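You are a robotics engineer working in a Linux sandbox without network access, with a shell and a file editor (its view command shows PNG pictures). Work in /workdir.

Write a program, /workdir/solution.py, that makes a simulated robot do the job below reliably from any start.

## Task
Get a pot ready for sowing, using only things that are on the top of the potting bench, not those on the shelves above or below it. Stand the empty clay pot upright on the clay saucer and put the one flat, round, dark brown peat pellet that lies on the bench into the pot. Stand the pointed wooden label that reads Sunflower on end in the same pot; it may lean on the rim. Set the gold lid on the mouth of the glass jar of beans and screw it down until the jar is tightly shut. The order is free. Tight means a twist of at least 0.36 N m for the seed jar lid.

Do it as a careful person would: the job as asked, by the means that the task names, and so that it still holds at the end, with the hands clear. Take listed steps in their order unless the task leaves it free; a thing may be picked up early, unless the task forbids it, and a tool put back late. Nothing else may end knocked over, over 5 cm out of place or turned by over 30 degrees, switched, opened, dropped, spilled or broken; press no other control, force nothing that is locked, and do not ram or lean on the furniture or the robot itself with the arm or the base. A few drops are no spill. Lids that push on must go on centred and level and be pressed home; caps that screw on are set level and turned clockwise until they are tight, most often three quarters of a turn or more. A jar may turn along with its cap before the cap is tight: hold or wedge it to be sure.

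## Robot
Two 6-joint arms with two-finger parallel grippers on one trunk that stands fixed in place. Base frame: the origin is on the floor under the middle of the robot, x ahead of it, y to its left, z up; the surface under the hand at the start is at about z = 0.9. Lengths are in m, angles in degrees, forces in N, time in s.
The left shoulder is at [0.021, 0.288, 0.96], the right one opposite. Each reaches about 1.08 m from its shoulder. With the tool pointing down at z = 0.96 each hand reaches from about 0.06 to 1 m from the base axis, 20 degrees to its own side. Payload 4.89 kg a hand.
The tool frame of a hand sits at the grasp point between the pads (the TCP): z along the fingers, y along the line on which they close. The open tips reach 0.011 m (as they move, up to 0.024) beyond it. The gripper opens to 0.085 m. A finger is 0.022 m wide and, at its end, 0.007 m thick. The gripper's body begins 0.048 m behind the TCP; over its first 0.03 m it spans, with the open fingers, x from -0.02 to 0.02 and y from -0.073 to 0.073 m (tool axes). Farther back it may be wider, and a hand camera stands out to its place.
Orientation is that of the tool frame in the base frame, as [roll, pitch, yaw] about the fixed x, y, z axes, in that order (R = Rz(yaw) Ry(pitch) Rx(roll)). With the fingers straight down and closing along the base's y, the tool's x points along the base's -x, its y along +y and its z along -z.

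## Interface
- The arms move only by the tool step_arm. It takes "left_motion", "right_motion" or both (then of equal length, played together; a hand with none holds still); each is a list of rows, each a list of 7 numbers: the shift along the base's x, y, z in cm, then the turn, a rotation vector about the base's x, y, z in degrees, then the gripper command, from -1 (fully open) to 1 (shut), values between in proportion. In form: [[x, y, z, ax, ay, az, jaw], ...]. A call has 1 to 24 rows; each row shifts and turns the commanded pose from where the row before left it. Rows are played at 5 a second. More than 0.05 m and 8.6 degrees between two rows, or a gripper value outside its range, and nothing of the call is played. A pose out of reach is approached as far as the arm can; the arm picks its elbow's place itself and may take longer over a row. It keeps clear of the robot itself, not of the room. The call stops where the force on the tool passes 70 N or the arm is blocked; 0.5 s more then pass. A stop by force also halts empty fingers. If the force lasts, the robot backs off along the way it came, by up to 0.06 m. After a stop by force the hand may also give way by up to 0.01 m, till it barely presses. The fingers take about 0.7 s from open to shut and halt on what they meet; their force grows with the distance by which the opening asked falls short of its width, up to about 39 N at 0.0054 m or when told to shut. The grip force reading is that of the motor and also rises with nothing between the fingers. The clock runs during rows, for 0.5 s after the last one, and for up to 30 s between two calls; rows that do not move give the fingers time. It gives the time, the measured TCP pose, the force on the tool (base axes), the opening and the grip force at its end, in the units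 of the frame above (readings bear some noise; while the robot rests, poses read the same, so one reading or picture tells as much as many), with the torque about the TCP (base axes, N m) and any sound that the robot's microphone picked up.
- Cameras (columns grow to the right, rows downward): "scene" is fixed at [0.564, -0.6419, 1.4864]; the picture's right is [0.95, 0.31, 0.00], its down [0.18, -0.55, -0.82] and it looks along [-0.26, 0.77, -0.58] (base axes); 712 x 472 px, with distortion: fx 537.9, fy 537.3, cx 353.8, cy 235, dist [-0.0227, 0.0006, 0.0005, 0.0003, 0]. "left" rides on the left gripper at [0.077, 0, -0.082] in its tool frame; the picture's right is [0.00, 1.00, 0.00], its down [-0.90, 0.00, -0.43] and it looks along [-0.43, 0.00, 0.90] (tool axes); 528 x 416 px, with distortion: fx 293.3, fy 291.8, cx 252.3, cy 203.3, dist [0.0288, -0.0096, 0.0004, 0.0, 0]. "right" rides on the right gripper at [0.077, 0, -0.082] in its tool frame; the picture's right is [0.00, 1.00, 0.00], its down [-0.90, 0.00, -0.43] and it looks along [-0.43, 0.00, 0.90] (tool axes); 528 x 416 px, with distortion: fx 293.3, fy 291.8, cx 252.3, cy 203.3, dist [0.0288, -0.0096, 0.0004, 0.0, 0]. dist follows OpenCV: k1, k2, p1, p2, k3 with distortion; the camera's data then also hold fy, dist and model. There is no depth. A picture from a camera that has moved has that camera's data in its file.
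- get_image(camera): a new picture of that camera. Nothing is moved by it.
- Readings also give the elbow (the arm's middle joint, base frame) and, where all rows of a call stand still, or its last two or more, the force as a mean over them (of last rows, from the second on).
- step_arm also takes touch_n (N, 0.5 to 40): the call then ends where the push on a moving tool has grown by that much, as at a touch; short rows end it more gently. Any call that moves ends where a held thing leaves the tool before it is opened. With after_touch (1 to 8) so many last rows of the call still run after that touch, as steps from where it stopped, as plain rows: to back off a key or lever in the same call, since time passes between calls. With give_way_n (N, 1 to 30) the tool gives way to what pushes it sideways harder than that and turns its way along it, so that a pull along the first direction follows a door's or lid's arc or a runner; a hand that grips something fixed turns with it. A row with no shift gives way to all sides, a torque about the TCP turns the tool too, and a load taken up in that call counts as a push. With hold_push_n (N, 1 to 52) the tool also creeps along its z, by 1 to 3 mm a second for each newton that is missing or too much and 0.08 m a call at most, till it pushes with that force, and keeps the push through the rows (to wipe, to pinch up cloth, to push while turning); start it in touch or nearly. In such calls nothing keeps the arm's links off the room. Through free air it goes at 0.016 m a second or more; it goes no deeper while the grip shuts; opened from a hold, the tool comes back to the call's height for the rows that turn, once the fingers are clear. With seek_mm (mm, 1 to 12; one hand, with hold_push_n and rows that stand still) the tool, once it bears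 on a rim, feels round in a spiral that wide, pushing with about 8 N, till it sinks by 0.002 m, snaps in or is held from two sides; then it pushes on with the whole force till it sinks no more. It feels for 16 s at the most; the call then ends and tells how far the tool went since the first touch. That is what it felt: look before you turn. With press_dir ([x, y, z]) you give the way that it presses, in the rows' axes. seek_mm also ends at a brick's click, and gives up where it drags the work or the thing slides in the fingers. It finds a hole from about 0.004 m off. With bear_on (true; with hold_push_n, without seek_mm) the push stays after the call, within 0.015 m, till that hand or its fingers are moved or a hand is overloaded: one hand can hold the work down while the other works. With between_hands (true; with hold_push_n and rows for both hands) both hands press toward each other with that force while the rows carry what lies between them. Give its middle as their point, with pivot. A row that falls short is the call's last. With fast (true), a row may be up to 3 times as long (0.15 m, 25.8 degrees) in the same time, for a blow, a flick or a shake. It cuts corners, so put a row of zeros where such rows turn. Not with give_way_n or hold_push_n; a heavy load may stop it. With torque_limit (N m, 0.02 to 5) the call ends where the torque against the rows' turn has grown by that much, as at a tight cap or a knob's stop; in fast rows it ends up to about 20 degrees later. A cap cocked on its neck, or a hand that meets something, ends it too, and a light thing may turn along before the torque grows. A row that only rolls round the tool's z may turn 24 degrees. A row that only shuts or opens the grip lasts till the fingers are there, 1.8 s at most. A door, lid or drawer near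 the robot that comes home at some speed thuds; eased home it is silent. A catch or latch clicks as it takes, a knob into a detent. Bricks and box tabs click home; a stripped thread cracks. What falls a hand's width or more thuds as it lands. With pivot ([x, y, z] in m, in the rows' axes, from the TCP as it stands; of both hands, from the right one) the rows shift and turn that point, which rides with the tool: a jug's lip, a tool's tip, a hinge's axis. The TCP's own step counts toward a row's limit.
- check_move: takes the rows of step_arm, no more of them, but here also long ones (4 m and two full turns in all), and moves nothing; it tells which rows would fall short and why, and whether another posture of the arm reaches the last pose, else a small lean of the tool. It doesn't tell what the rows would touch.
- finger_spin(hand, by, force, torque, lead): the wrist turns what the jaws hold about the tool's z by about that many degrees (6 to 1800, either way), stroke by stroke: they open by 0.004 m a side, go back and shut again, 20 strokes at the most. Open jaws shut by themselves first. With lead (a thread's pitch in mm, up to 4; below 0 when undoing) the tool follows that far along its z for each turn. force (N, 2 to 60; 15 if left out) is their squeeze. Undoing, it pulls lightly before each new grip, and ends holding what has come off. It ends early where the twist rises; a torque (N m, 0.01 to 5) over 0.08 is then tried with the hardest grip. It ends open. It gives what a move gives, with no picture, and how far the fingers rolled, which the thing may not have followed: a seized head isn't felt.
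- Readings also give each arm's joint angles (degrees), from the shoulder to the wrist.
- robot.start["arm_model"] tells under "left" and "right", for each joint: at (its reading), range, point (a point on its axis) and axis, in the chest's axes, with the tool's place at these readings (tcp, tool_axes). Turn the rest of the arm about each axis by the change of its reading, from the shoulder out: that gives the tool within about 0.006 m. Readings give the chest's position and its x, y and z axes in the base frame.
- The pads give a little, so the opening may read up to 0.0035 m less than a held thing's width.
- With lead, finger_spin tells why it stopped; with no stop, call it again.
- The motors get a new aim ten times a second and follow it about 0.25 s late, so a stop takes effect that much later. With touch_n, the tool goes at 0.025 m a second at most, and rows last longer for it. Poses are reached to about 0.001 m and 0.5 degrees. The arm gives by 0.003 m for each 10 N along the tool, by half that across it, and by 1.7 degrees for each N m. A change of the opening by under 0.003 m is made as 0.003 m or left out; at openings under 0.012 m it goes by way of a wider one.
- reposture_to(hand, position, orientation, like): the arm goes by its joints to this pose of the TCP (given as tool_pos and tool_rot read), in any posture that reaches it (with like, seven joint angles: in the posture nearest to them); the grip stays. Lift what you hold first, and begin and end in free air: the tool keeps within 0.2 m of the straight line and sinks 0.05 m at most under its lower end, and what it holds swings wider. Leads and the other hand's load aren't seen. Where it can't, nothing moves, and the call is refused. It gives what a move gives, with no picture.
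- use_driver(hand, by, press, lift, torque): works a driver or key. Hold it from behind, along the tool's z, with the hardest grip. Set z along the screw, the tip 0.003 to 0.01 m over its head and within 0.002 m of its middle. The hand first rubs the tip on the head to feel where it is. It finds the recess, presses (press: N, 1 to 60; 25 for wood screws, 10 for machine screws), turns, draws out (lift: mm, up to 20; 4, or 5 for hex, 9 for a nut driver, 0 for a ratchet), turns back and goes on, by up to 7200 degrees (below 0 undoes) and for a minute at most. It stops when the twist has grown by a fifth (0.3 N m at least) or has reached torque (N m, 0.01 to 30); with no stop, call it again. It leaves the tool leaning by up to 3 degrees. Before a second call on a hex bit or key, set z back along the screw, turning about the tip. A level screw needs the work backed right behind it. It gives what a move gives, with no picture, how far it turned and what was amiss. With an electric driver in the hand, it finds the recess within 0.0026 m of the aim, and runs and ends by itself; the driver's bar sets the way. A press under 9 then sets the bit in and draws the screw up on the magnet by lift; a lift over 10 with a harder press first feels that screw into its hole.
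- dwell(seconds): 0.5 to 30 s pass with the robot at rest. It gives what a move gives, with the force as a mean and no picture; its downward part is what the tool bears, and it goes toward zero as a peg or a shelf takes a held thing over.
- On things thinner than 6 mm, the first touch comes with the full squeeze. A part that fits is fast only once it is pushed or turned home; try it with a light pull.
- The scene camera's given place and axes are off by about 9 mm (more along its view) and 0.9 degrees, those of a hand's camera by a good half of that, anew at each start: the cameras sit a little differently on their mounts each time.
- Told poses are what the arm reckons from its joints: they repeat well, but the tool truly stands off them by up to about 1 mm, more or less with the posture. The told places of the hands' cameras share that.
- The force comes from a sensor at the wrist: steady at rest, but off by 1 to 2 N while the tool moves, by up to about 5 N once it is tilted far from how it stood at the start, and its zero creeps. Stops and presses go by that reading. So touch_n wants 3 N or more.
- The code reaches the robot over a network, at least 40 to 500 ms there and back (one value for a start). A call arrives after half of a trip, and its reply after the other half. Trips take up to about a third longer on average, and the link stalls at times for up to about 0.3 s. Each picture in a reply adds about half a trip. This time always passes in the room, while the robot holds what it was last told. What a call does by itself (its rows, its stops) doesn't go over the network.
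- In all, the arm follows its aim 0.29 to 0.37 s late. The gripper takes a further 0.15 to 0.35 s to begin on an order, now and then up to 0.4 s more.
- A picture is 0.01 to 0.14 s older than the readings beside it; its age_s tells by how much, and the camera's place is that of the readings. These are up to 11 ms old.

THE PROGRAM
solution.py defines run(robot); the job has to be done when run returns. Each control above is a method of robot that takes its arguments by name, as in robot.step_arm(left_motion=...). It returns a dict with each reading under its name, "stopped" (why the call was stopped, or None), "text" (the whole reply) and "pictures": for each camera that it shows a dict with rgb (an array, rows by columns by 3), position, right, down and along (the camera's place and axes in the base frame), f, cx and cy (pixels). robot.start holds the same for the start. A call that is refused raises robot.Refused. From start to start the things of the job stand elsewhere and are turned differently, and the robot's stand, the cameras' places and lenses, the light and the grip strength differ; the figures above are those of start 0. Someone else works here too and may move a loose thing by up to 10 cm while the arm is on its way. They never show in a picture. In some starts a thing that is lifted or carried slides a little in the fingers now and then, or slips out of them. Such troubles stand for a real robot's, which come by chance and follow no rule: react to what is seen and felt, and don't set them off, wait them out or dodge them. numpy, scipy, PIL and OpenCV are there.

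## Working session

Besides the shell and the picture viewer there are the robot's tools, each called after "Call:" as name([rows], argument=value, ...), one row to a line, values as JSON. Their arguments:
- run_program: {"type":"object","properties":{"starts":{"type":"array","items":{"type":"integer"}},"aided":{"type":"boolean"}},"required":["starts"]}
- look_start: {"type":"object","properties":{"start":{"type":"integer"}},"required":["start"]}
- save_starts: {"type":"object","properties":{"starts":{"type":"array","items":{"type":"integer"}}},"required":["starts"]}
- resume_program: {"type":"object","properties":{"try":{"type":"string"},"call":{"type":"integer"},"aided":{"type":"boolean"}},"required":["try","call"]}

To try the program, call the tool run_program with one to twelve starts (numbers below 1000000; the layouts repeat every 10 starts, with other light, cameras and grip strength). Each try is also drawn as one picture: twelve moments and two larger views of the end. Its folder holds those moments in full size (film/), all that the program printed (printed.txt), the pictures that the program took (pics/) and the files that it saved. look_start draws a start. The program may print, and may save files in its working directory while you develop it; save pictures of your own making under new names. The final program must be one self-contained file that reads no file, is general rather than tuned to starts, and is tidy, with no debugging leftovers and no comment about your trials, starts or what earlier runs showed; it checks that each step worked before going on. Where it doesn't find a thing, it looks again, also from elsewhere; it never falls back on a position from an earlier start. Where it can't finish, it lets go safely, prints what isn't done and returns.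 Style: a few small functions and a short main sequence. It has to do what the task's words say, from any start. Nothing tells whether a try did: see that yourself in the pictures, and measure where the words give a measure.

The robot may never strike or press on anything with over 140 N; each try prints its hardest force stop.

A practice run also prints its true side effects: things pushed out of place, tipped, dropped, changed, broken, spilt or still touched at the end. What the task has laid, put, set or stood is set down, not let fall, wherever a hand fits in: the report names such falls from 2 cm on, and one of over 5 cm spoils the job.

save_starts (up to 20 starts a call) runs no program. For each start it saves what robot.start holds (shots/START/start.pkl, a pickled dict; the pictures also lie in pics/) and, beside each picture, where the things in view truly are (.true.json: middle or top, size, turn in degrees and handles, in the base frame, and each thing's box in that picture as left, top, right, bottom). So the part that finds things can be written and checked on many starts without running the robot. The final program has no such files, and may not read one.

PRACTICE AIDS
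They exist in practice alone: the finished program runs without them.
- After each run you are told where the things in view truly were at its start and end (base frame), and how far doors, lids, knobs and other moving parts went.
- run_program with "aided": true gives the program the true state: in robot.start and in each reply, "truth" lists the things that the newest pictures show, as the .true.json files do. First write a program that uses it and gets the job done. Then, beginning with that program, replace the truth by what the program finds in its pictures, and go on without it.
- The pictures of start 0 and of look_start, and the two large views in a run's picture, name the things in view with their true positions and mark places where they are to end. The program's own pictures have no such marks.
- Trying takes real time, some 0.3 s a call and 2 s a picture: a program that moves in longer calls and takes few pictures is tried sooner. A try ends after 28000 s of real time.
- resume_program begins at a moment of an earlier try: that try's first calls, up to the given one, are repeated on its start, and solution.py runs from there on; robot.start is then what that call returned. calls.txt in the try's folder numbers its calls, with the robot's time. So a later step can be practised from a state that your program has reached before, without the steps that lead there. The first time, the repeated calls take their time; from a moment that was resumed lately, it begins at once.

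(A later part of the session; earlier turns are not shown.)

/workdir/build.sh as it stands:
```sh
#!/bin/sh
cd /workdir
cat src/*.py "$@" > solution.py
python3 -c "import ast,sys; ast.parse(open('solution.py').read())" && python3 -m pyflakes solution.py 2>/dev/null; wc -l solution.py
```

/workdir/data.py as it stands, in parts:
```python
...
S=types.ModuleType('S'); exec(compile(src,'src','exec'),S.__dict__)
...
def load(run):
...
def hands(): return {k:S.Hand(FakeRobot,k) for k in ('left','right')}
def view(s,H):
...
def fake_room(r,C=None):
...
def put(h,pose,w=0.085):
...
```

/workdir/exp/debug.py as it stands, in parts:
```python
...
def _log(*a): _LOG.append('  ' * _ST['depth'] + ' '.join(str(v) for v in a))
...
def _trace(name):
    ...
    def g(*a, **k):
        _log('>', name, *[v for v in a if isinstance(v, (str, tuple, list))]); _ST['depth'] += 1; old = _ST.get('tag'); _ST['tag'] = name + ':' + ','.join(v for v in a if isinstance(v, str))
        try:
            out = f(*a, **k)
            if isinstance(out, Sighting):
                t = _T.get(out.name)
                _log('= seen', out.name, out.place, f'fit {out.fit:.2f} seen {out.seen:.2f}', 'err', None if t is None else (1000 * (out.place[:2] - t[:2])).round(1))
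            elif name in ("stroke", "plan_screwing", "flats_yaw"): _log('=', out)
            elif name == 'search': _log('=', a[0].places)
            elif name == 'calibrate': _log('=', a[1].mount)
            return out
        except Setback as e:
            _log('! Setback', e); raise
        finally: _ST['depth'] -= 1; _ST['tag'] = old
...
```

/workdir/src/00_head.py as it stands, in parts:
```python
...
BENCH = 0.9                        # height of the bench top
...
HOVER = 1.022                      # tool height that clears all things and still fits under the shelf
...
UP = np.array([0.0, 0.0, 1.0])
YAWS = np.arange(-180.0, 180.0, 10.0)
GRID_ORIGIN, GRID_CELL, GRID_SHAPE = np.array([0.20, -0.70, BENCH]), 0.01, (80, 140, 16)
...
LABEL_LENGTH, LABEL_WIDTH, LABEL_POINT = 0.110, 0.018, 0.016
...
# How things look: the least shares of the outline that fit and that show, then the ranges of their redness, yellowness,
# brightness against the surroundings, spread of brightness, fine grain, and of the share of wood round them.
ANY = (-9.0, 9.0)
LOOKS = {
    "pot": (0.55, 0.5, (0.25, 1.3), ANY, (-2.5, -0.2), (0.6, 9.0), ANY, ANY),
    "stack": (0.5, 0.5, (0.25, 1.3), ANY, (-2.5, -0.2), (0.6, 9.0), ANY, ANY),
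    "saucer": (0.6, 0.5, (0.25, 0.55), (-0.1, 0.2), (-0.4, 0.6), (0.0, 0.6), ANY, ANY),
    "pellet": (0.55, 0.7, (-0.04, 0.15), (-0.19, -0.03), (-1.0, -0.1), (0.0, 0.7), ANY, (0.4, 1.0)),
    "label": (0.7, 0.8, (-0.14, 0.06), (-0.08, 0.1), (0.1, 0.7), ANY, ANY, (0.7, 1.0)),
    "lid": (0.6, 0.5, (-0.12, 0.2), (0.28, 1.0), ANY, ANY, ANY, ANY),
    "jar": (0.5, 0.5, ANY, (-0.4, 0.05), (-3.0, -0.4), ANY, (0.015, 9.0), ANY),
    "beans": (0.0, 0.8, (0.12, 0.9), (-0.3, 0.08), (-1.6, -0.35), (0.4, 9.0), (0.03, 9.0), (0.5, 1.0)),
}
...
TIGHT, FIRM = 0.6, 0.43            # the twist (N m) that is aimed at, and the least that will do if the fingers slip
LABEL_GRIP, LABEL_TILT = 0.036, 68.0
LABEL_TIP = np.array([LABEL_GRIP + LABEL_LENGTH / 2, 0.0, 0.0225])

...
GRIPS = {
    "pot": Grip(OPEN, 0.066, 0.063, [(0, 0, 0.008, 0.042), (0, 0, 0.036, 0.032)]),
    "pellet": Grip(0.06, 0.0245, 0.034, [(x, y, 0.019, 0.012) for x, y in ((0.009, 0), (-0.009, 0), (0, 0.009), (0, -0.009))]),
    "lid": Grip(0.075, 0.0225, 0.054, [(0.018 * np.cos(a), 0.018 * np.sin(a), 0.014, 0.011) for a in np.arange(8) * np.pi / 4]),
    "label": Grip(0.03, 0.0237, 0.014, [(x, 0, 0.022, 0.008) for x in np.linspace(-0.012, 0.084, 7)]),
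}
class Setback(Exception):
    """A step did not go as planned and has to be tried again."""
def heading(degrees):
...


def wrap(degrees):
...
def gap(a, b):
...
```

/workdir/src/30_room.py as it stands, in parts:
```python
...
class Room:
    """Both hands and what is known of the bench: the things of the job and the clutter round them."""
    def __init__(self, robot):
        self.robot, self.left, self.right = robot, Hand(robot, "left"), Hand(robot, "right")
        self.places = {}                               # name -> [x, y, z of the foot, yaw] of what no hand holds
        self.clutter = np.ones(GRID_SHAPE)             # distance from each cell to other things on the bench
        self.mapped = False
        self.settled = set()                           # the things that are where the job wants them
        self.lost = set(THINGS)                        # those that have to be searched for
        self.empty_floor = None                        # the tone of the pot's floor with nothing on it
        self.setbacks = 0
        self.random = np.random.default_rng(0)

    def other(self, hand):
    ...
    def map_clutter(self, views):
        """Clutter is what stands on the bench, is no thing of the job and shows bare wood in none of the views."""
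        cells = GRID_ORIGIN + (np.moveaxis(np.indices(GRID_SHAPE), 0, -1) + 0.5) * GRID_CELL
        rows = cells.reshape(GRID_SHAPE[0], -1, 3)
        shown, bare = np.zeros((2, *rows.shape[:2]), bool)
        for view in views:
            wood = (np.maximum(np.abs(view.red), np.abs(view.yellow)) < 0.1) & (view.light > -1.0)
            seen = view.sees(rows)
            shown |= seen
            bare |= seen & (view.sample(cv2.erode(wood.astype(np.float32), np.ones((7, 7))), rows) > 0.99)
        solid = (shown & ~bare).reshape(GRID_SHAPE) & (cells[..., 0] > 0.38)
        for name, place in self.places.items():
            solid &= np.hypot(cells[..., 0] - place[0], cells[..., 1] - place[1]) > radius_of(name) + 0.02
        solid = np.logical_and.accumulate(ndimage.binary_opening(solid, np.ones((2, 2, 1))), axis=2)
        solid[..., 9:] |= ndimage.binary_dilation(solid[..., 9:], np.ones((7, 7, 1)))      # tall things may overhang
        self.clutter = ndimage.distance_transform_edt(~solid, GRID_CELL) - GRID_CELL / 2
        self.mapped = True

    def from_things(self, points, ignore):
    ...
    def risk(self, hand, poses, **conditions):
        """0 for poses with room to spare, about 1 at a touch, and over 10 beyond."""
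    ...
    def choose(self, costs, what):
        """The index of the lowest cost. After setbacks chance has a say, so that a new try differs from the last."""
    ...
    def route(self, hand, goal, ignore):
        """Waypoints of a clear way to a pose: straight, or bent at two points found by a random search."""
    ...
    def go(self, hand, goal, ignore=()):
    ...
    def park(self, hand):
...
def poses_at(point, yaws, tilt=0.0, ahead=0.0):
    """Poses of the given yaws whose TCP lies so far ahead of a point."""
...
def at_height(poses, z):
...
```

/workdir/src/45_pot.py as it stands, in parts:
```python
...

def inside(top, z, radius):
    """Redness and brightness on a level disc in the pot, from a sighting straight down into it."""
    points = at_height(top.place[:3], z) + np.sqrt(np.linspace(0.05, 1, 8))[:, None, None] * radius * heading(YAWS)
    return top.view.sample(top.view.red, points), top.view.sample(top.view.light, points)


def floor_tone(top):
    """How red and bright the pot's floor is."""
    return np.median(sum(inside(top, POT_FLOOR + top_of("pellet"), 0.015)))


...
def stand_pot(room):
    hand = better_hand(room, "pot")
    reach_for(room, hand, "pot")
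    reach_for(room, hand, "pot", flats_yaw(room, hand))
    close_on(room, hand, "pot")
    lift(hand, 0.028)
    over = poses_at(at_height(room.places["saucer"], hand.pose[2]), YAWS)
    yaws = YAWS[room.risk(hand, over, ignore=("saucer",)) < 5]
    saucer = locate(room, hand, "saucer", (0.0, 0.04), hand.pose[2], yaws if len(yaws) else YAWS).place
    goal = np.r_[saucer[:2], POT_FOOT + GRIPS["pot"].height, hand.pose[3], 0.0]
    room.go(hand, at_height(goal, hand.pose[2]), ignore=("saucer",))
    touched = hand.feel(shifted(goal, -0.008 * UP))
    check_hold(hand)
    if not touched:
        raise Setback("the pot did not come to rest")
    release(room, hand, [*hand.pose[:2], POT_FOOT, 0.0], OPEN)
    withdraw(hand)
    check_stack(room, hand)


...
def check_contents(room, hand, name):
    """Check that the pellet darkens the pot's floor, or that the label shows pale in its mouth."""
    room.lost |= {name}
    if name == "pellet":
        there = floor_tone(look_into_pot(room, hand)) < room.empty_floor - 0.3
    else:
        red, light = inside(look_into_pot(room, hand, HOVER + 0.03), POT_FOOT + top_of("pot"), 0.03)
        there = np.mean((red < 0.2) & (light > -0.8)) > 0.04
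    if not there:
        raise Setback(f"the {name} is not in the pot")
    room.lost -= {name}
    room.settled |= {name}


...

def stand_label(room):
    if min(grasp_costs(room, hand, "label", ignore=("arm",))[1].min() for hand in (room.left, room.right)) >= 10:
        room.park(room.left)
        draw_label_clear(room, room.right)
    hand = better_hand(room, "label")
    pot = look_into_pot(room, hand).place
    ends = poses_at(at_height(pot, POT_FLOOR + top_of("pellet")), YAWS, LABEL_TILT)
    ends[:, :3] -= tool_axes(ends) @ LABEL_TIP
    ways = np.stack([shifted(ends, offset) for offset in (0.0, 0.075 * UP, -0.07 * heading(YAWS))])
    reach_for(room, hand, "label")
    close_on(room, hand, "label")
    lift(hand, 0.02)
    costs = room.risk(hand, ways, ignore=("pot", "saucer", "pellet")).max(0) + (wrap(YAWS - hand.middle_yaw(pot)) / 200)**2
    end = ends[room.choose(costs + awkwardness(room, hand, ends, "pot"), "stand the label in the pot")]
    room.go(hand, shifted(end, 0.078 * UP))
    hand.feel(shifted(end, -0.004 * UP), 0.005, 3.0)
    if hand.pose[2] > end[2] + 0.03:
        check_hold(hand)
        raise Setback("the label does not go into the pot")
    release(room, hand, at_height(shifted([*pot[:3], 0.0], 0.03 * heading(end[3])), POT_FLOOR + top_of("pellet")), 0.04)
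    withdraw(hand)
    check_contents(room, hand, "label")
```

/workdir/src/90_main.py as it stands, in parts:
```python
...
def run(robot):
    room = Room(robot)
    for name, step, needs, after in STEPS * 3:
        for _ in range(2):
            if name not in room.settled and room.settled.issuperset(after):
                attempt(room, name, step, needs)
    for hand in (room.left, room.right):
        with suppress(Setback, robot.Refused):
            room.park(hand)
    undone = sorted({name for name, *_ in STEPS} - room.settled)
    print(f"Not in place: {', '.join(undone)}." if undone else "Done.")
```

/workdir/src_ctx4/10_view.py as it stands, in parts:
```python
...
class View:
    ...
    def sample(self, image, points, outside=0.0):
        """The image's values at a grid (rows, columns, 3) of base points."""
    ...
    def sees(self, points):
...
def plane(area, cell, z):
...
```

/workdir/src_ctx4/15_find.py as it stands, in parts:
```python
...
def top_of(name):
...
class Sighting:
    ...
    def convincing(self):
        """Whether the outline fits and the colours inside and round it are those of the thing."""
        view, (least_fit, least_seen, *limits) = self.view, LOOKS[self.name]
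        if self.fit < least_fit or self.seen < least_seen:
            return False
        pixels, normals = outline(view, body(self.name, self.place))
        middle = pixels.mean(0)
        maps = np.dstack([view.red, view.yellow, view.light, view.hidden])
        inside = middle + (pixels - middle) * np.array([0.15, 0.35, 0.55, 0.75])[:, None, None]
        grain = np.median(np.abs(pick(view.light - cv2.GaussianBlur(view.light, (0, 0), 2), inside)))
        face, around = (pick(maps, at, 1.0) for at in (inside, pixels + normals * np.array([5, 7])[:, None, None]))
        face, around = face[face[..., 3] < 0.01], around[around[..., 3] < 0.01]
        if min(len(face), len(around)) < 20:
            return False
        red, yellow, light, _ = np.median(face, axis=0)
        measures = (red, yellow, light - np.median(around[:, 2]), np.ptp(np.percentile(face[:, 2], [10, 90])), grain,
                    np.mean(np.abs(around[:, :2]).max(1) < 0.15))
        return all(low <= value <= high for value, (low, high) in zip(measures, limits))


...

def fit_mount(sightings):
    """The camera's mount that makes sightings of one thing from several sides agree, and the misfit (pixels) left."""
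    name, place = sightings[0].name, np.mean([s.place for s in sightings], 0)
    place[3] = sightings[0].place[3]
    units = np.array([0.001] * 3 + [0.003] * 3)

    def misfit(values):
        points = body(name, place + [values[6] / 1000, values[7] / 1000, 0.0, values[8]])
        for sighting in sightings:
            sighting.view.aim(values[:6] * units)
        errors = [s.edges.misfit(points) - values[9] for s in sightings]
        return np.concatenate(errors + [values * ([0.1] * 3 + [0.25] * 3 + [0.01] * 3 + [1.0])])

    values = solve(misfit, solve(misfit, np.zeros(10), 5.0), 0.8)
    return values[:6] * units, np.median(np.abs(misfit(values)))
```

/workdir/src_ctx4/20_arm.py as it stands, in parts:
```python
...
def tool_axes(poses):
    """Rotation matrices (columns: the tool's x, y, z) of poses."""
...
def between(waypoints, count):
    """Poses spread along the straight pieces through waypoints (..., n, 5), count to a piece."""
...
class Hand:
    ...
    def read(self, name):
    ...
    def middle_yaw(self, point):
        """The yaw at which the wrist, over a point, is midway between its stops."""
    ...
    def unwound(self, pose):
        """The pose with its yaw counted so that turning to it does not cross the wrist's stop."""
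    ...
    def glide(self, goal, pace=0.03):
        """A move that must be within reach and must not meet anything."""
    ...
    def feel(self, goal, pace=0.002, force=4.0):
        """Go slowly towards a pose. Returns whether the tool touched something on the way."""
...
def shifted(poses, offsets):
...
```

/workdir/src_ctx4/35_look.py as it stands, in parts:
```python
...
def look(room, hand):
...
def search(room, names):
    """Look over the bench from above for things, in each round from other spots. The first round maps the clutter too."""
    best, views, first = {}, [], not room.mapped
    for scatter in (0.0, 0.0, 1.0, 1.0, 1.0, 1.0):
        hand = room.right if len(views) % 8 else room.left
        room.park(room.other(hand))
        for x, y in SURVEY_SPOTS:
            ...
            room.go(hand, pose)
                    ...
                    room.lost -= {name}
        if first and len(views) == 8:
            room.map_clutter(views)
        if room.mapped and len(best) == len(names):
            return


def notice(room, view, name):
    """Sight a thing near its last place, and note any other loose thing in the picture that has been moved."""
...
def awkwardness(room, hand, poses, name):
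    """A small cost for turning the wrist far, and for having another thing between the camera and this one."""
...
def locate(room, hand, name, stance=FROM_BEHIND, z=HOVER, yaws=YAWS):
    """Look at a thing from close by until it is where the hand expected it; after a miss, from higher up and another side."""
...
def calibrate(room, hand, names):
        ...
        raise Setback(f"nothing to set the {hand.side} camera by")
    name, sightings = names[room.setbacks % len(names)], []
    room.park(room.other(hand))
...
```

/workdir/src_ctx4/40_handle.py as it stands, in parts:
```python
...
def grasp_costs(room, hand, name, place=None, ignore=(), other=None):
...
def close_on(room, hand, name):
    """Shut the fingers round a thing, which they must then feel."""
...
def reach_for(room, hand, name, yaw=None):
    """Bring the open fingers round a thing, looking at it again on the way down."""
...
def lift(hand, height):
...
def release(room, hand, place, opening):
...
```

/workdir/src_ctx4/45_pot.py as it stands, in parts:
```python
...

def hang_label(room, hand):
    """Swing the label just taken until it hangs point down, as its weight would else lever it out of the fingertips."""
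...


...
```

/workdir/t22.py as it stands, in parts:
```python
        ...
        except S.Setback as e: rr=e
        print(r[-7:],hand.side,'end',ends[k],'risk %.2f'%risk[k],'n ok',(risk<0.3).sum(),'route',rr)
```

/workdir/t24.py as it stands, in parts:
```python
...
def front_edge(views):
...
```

View /workdir/view/a.png

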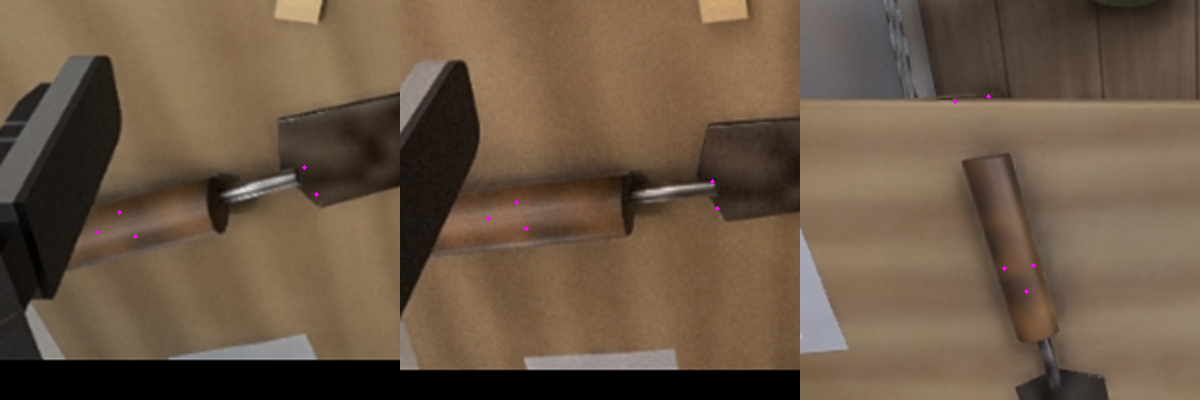

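```bash
cd /workdir && python3 - <<'E'
def sub(f,a,b):
    s=open(f).read(); assert s.count(a)==1,(f,a,s.count(a)); open(f,'w').write(s.replace(a,b))
H='src/00_head.py'
sub(H,'''# brightness against the surroundings, spread''','''# step in brightness at the outline, spread''')
sub(H,'"pot": (0.55, 0.5, (0.25, 1.3), ANY, (-2.5, -0.2),','"pot": (0.55, 0.5, (0.25, 1.3), ANY, ANY,')
sub(H,'"stack": (0.5, 0.5, (0.25, 1.3), ANY, (-2.5, -0.2),','"stack": (0.5, 0.5, (0.25, 1.3), ANY, ANY,')
sub(H,'(-0.1, 0.2), (-0.4, 0.6),','(-0.1, 0.2), (-0.5, 0.6),')
sub(H,'"label": (0.7, 0.8, (-0.14, 0.06), (-0.08, 0.1), (0.1, 0.7), ANY, ANY, (0.7, 1.0)),','"label": (0.77, 0.8, (-0.14, 0.06), (-0.08, 0.1), (0.13, 0.7), ANY, ANY, (0.55, 1.0)),')
sub(H,'(-0.4, 0.05), (-3.0, -0.4),','(-0.4, 0.05), (-1.0, 0.0),')
sub(H,'(-0.3, 0.08), (-1.6, -0.35),','(-0.3, 0.08), (-1.6, -0.32),')
sub(H,'''LABEL_GRIP, LABEL_TILT = 0.036, 68.0
LABEL_TIP = np.array([LABEL_GRIP + LABEL_LENGTH / 2, 0.0, 0.0225])''','''LABEL_GRIP, LABEL_DEPTH = 0.04, 0.016      # how far from its middle the label is held, and how deep between the fingers
LABEL_TIP, LABEL_TILT = np.array([LABEL_GRIP + LABEL_LENGTH / 2, 0.0, 0.0225 - LABEL_DEPTH]), 70.0''')
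sub(H,'for x in np.linspace(-0.012, 0.084, 7)]','for x in np.linspace(-0.008, 0.088, 7)]')
sub('src/15_find.py','''        face, around = face[face[..., 3] < 0.01], around[around[..., 3] < 0.01]
        if min(len(face), len(around)) < 20:
            return False
        red, yellow, light, _ = np.median(face, axis=0)
        measures = (red, yellow, light - np.median(around[:, 2]), np.ptp(np.percentile(face[:, 2], [10, 90])), grain,
                    np.mean(np.abs(around[:, :2]).max(1) < 0.15))''','''        steps = (face[-1] - around[0])[face[-1, :, 3] + around[0, :, 3] < 0.01, 2]
        if len(steps) < 10:
            return False
        face, around = face[face[..., 3] < 0.01], around[around[..., 3] < 0.01]
        measures = (*np.median(face[:, :2], axis=0), np.median(steps), np.ptp(np.percentile(face[:, 2], [10, 90])), grain,
                    np.mean(np.abs(around[:, :2]).max(1) < 0.15))''')
sub('src/15_find.py','''def fit_mount(sightings):''','''def front_edge(view):
    """The x of the bench's front edge: the innermost strong step from the darker floor to the top."""
    points = plane((0.22, 0.46, view.eye[1] - 0.22, view.eye[1] + 0.22), 0.002, BENCH)
    light = np.ma.array(view.sample(view.light, points), mask=~view.sees(points))
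    steps = np.ma.median(light[4:] - light[:-4], axis=1).filled(0.0)
    peaks = (steps == ndimage.maximum_filter1d(steps, 9)) & (steps >= min(max(0.4 * steps.max(), 0.13), steps.max()))
    return points[2:-2, 0, 0][peaks][-1] + 0.003


def fit_mount(sightings):''')
R='src/30_room.py'
sub(R,'''        self.mapped = False
''','''        self.front = None                              # the x of the bench's front edge
''')
sub(R,'''        cells = GRID_ORIGIN +''','''        self.front = np.median([front_edge(view) for view in views])
        cells = GRID_ORIGIN +''')
sub(R,'(cells[..., 0] > 0.38)','(cells[..., 0] > self.front + 0.02)')
sub(R,'''        self.mapped = True
''','')
L='src/35_look.py'
sub(L,'best, views, first = {}, [], not room.mapped','best, views = {}, []')
sub(L,'if first and len(views) == 8:','if len(views) == 8 and not room.front:')
sub(L,'if room.mapped and len(best)','if room.front and len(best)')
s=open(L).read(); a=s.index('    name, sightings = names[room.setbacks')
s=s[:a]+'''    name, poses, sightings = names[room.setbacks % len(names)], [], []
    room.park(room.other(hand))
    locate(room, hand, name, z=HOVER + 0.01)
    for turn, z, ahead in ((0, HOVER, 0.0), (0, 0.965, 0.0), (-100, HOVER, 0.0), (100, HOVER, 0.0), (50, HOVER, 0.04)):
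        options = poses_at(at_height(room.places[name], z), YAWS, ahead=ahead)
        costs = room.risk(hand, options) + np.abs(wrap(YAWS - hand.middle_yaw(room.places[name]) - turn)) / 100
        poses += [options[costs.argmin()]] * int(costs.min() < 3)
    for pose in poses + poses[:1]:         # the first view is taken again, as the thing must not have been moved meanwhile
        room.go(hand, pose)
        sightings.append(notice(room, look(room, hand), name))
        if not sightings[-1] or gap(sightings[0].place, sightings[-1].place) > 0.04:
            break
    if len(sightings) > 4 and all(sightings) and gap(sightings[0].place, sightings[-1].place) < 0.002:
        mount, misfit = fit_mount(sightings)
        if misfit < 0.6 and np.linalg.norm(mount[3:]) < 0.05:
            hand.mount, hand.calibrated = mount, True
            return
    raise Setback(f"the {hand.side} camera could not be set by the {name}")
'''
open(L,'w').write(s)
P='src/45_pot.py'
sub(P,'''def inside(top, z, radius):
    """Redness and brightness on a level disc in the pot, from a sighting straight down into it."""
    points = at_height(top.place[:3], z) + np.sqrt(np.linspace(0.05, 1, 8))[:, None, None] * radius * heading(YAWS)''','''def inside(top, z, radii):
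    """Redness and brightness on level rings in the pot, from a sighting straight down into it."""
    points = at_height(top.place[:3], z) + np.multiply.outer(radii, heading(np.arange(0.0, 360.0, 3.0)))''')
sub(P,'top_of("pellet"), 0.015)))','top_of("pellet"), (0.006, 0.011, 0.014))))')
sub(P,'''or that the label shows pale in its mouth."""''','''or that the pale label runs from its middle to one side only."""''')
sub(P,'''POT_FOOT + top_of("pot"), 0.03)
        there = np.mean((red < 0.2) & (light > -0.8)) > 0.04''','''POT_FOOT + top_of("pot"), (0.022, 0.03))
        there = all(0.05 < share < 0.18 for share in np.mean((red < 0.2) & (light > -1.0), axis=1))''')
sub(P,'''    lift(hand, 0.028)
''','''    lift(hand, 0.044)                      # high enough to clear the saucer even if the pot slides down in the fingers
''')
sub(P,'''def stand_label(room):''','''def take_label(room, hand):
    """Fingertips alone hold the thin label badly: lay its blunt end over the bench's edge, and take it deeper there."""
    reach_for(room, hand, "label")
    close_on(room, hand, "label")
    lift(hand, 0.008)
    spots = np.array([[room.front + 0.018 - LABEL_GRIP, y, hand.pose[2], 180.0, 0.0] for y in np.arange(-0.36, 0.37, 0.02)])
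    costs = room.risk(hand, np.stack([spots, at_height(spots, HOVER)]), opening=GRIPS["label"].opening).max(0)
    costs += np.abs(spots[:, 1] - hand.pose[1]) / 2 + np.abs(hand.unwound(spots)[:, 3] - hand.pose[3]) / 1500
    spot = spots[room.choose(costs, "lay the label on the bench's edge")]
    room.go(hand, spot)
    laid = at_height(spot, BENCH + GRIPS["label"].height)
    hand.glide(laid, 0.004)
    release(room, hand, [spot[0] + LABEL_GRIP, spot[1], BENCH, 0.0], GRIPS["label"].opening)
    if hand.feel(shifted(laid, -LABEL_DEPTH * UP), 0.003) and hand.pose[2] > laid[2] - 0.004:
        room.front -= 0.01
        raise Setback("the label's end does not hang over the edge")
    close_on(room, hand, "label")
    hand.load = shifted(hand.load, -LABEL_DEPTH * UP)
    lift(hand, LABEL_DEPTH + 0.015)


def stand_label(room):''')
sub(P,'''YAWS, LABEL_TILT)
    ends[:, :3]''','''YAWS, LABEL_TILT, -0.003)
    ends[:, :3]''')
sub(P,'''    reach_for(room, hand, "label")
    close_on(room, hand, "label")
    lift(hand, 0.02)
    costs = room.risk(hand, ways''','''    take_label(room, hand)
    costs = room.risk(hand, ways''')
sub('src/90_main.py','STEPS * 3','STEPS * 4')
sub('exp/debug.py','hang_label','take_label')
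sub('exp/debug.py',"_log('=', a[0].places)","_log('=', a[0].front, a[0].places)")
E
cat > t29.py <<'E'
from data import *
np.set_printoptions(precision=3,suppress=True,linewidth=200)
C={}
for run in sorted(glob.glob('runs/019*'),key=lambda r:(int(r[-1])-1)%10):
    shots=load(run); H=hands(); vs=[view(s,H) for s in shots[:8]]
    room=S.Room(FakeRobot); room.places={k:np.array([*t[:2],0.9,t[3]+180*(k=='label')]) for k,t in shots[7]['truth'].items()}
    room.map_clutter(vs); C[run]=(room.clutter,dict(room.places),room.front)
    print(run[5:],round(room.front,3),np.array([S.front_edge(v) for v in vs]))
pickle.dump(C,open('clutter2.pkl','wb'))
E
python3 t29.py
```

```text
019_start31 0.38 [0.343 0.437 0.417 0.267 0.277 0.451 0.421 0.277]
019_start32 0.37 [0.319 0.445 0.423 0.319 0.317 0.437 0.421 0.317]
019_start33 0.395 [0.371 0.443 0.417 0.371 0.373 0.435 0.423 0.373]
019_start34 0.376 [0.325 0.447 0.427 0.325 0.321 0.427 0.427 0.323]
019_start35 0.368 [0.319 0.443 0.423 0.319 0.317 0.435 0.417 0.319]
019_start36 0.372 [0.321 0.443 0.421 0.319 0.323 0.443 0.423 0.321]
019_start37 0.369 [0.313 0.439 0.417 0.313 0.321 0.427 0.423 0.319]
019_start38 0.392 [0.369 0.441 0.415 0.369 0.367 0.447 0.415 0.367]
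019_start39 0.369 [0.319 0.443 0.423 0.319 0.317 0.423 0.419 0.317]
019_start30 0.372 [0.321 0.443 0.423 0.321 0.319 0.429 0.423 0.319]
```

```bash
cd /workdir && sed -i 's/np.median(\[front_edge(view) for view in views\])/np.median([front_edge(view) for view in views if view.eye[0] < 0.35])/' src/30_room.py && python3 t29.py | cut -c1-20 | xargs && cat > t30.py <<'E'
from data import *
np.set_printoptions(precision=3,suppress=True,linewidth=200)
C=pickle.load(open('clutter2.pkl','rb'))
for r,(cl,pl,front) in C.items():
    room=fake_room(r,{r:(cl,pl)}); room.front=front
    pot=S.at_height(room.places['saucer'],0.905); room.places['pot']=pot; room.places.pop('pellet')
    room.places['lid']=S.at_height(room.places['jar'],0.98)
    hand=room.right; gs,c=S.grasp_costs(room,hand,'label'); g=gs[c.argmin()]; lab=room.places.pop('label')
    hand.load=np.array(S.GRIPS['label'].balls); hand.holds='label'; put(hand,S.shifted(g,0.008*S.UP),0.018)
    spots = np.array([[room.front + 0.018 - S.LABEL_GRIP, y, hand.pose[2], 180.0, 0.0] for y in np.arange(-0.36, 0.37, 0.02)])
    risk = room.risk(hand, np.stack([spots, S.at_height(spots, S.HOVER)]), opening=0.03).max(0)
    costs = risk+np.abs(spots[:, 1] - hand.pose[1]) / 2 + np.abs(hand.unwound(spots)[:, 3] - hand.pose[3]) / 1500
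    spot=spots[costs.argmin()]
    def rt(goal):
        try:
            w=np.array(room.route(hand,goal,())); way=S.between(np.vstack([hand.pose,w]),20); return 'risk %.2f zmax %.3f yaw %d->%d'%(room.risk(hand,way).max(),way[:,2].max(),hand.pose[3],w[-1,3])
        except S.Setback as e: return e
    print(r[-7:],'grasp %.2f'%c.min(),'spot',spot[:2],'risk %.2f'%risk[costs.argmin()],'n',(risk<0.3).sum(),rt(spot),end=' | ')
    put(hand,S.shifted(spot,0.007*S.UP),0.018); hand.load=S.shifted(hand.load,-0.016*S.UP)
    ends=S.poses_at(S.at_height(pot,0.92),S.YAWS,S.LABEL_TILT,-0.003); ends[:,:3]-=S.tool_axes(ends)@S.LABEL_TIP
    ways=np.stack([S.shifted(ends,o) for o in (0.0,0.075*S.UP,-0.07*S.heading(S.YAWS))])
    risk=room.risk(hand,ways,ignore=("pot","saucer","pellet")).max(0)
    k=(risk+(S.wrap(S.YAWS-hand.middle_yaw(pot))/200)**2+S.awkwardness(room,hand,ends,'pot')).argmin()
    print('end %.2f'%risk[k],rt(S.shifted(ends[k],0.078*S.UP)))
E
python3 t30.py
```

```text
019_start31 0.277 [0 019_start32 0.318 [0 019_start33 0.372 [0 019_start34 0.324 [0 019_start35 0.319 [0 019_start36 0.321 [0 019_start37 0.316 [0 019_start38 0.368 [0 019_start39 0.318 [0 019_start30 0.32 [0.
start31 grasp 0.01 spot [ 0.255 -0.22 ] risk 0.00 n 27 risk 0.00 zmax 0.932 yaw 149->180 | end 0.09 risk 0.04 zmax 1.089 yaw 180->120
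start32 grasp 0.00 spot [ 0.296 -0.18 ] risk 0.00 n 21 risk 0.00 zmax 0.932 yaw 180->180 | end 0.00 risk 0.00 zmax 1.089 yaw 180->30
start33 grasp 0.31 spot [ 0.35 -0.36] risk 0.10 n 26 risk 0.28 zmax 0.933 yaw -109->-180 | end 0.00 risk 0.00 zmax 1.089 yaw -180->10
start34 grasp 0.32 spot [ 0.302 -0.34 ] risk 0.00 n 28 risk 0.00 zmax 0.932 yaw -175->-179 | end 0.00 risk 0.01 zmax 1.089 yaw -179->-20
start35 grasp 0.00 spot [ 0.297 -0.2  ] risk 0.00 n 28 risk 0.00 zmax 0.932 yaw 136->180 | end 0.00 risk 0.00 zmax 1.089 yaw 180->10
start36 grasp 0.00 spot [ 0.299 -0.22 ] risk 0.00 n 21 risk 0.00 zmax 0.932 yaw 88->180 | end 0.00 risk 0.00 zmax 1.089 yaw 180->50
start37 grasp 0.00 spot [ 0.294 -0.12 ] risk 0.00 n 26 risk 0.00 zmax 0.932 yaw 70->180 | end 0.00 risk 0.01 zmax 1.089 yaw 180->10
start38 grasp 0.14 spot [ 0.346 -0.2  ] risk 0.00 n 26 risk 0.09 zmax 0.932 yaw -82->180 | end 0.21 risk 0.00 zmax 1.089 yaw 180->100
start39 grasp 0.03 spot [ 0.296 -0.34 ] risk 0.00 n 28 risk 0.01 zmax 0.959 yaw -17->-180 | end 0.00 risk 0.01 zmax 1.089 yaw -180->0
start30 grasp 0.00 spot [ 0.298 -0.34 ] risk 0.00 n 28 risk 0.00 zmax 0.932 yaw -90->-179 | end 0.00 risk 0.00 zmax 1.089 yaw -179->10
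```

```bash
cd /workdir && ./build.sh exp/debug.py
```

```text
1299 solution.py
```

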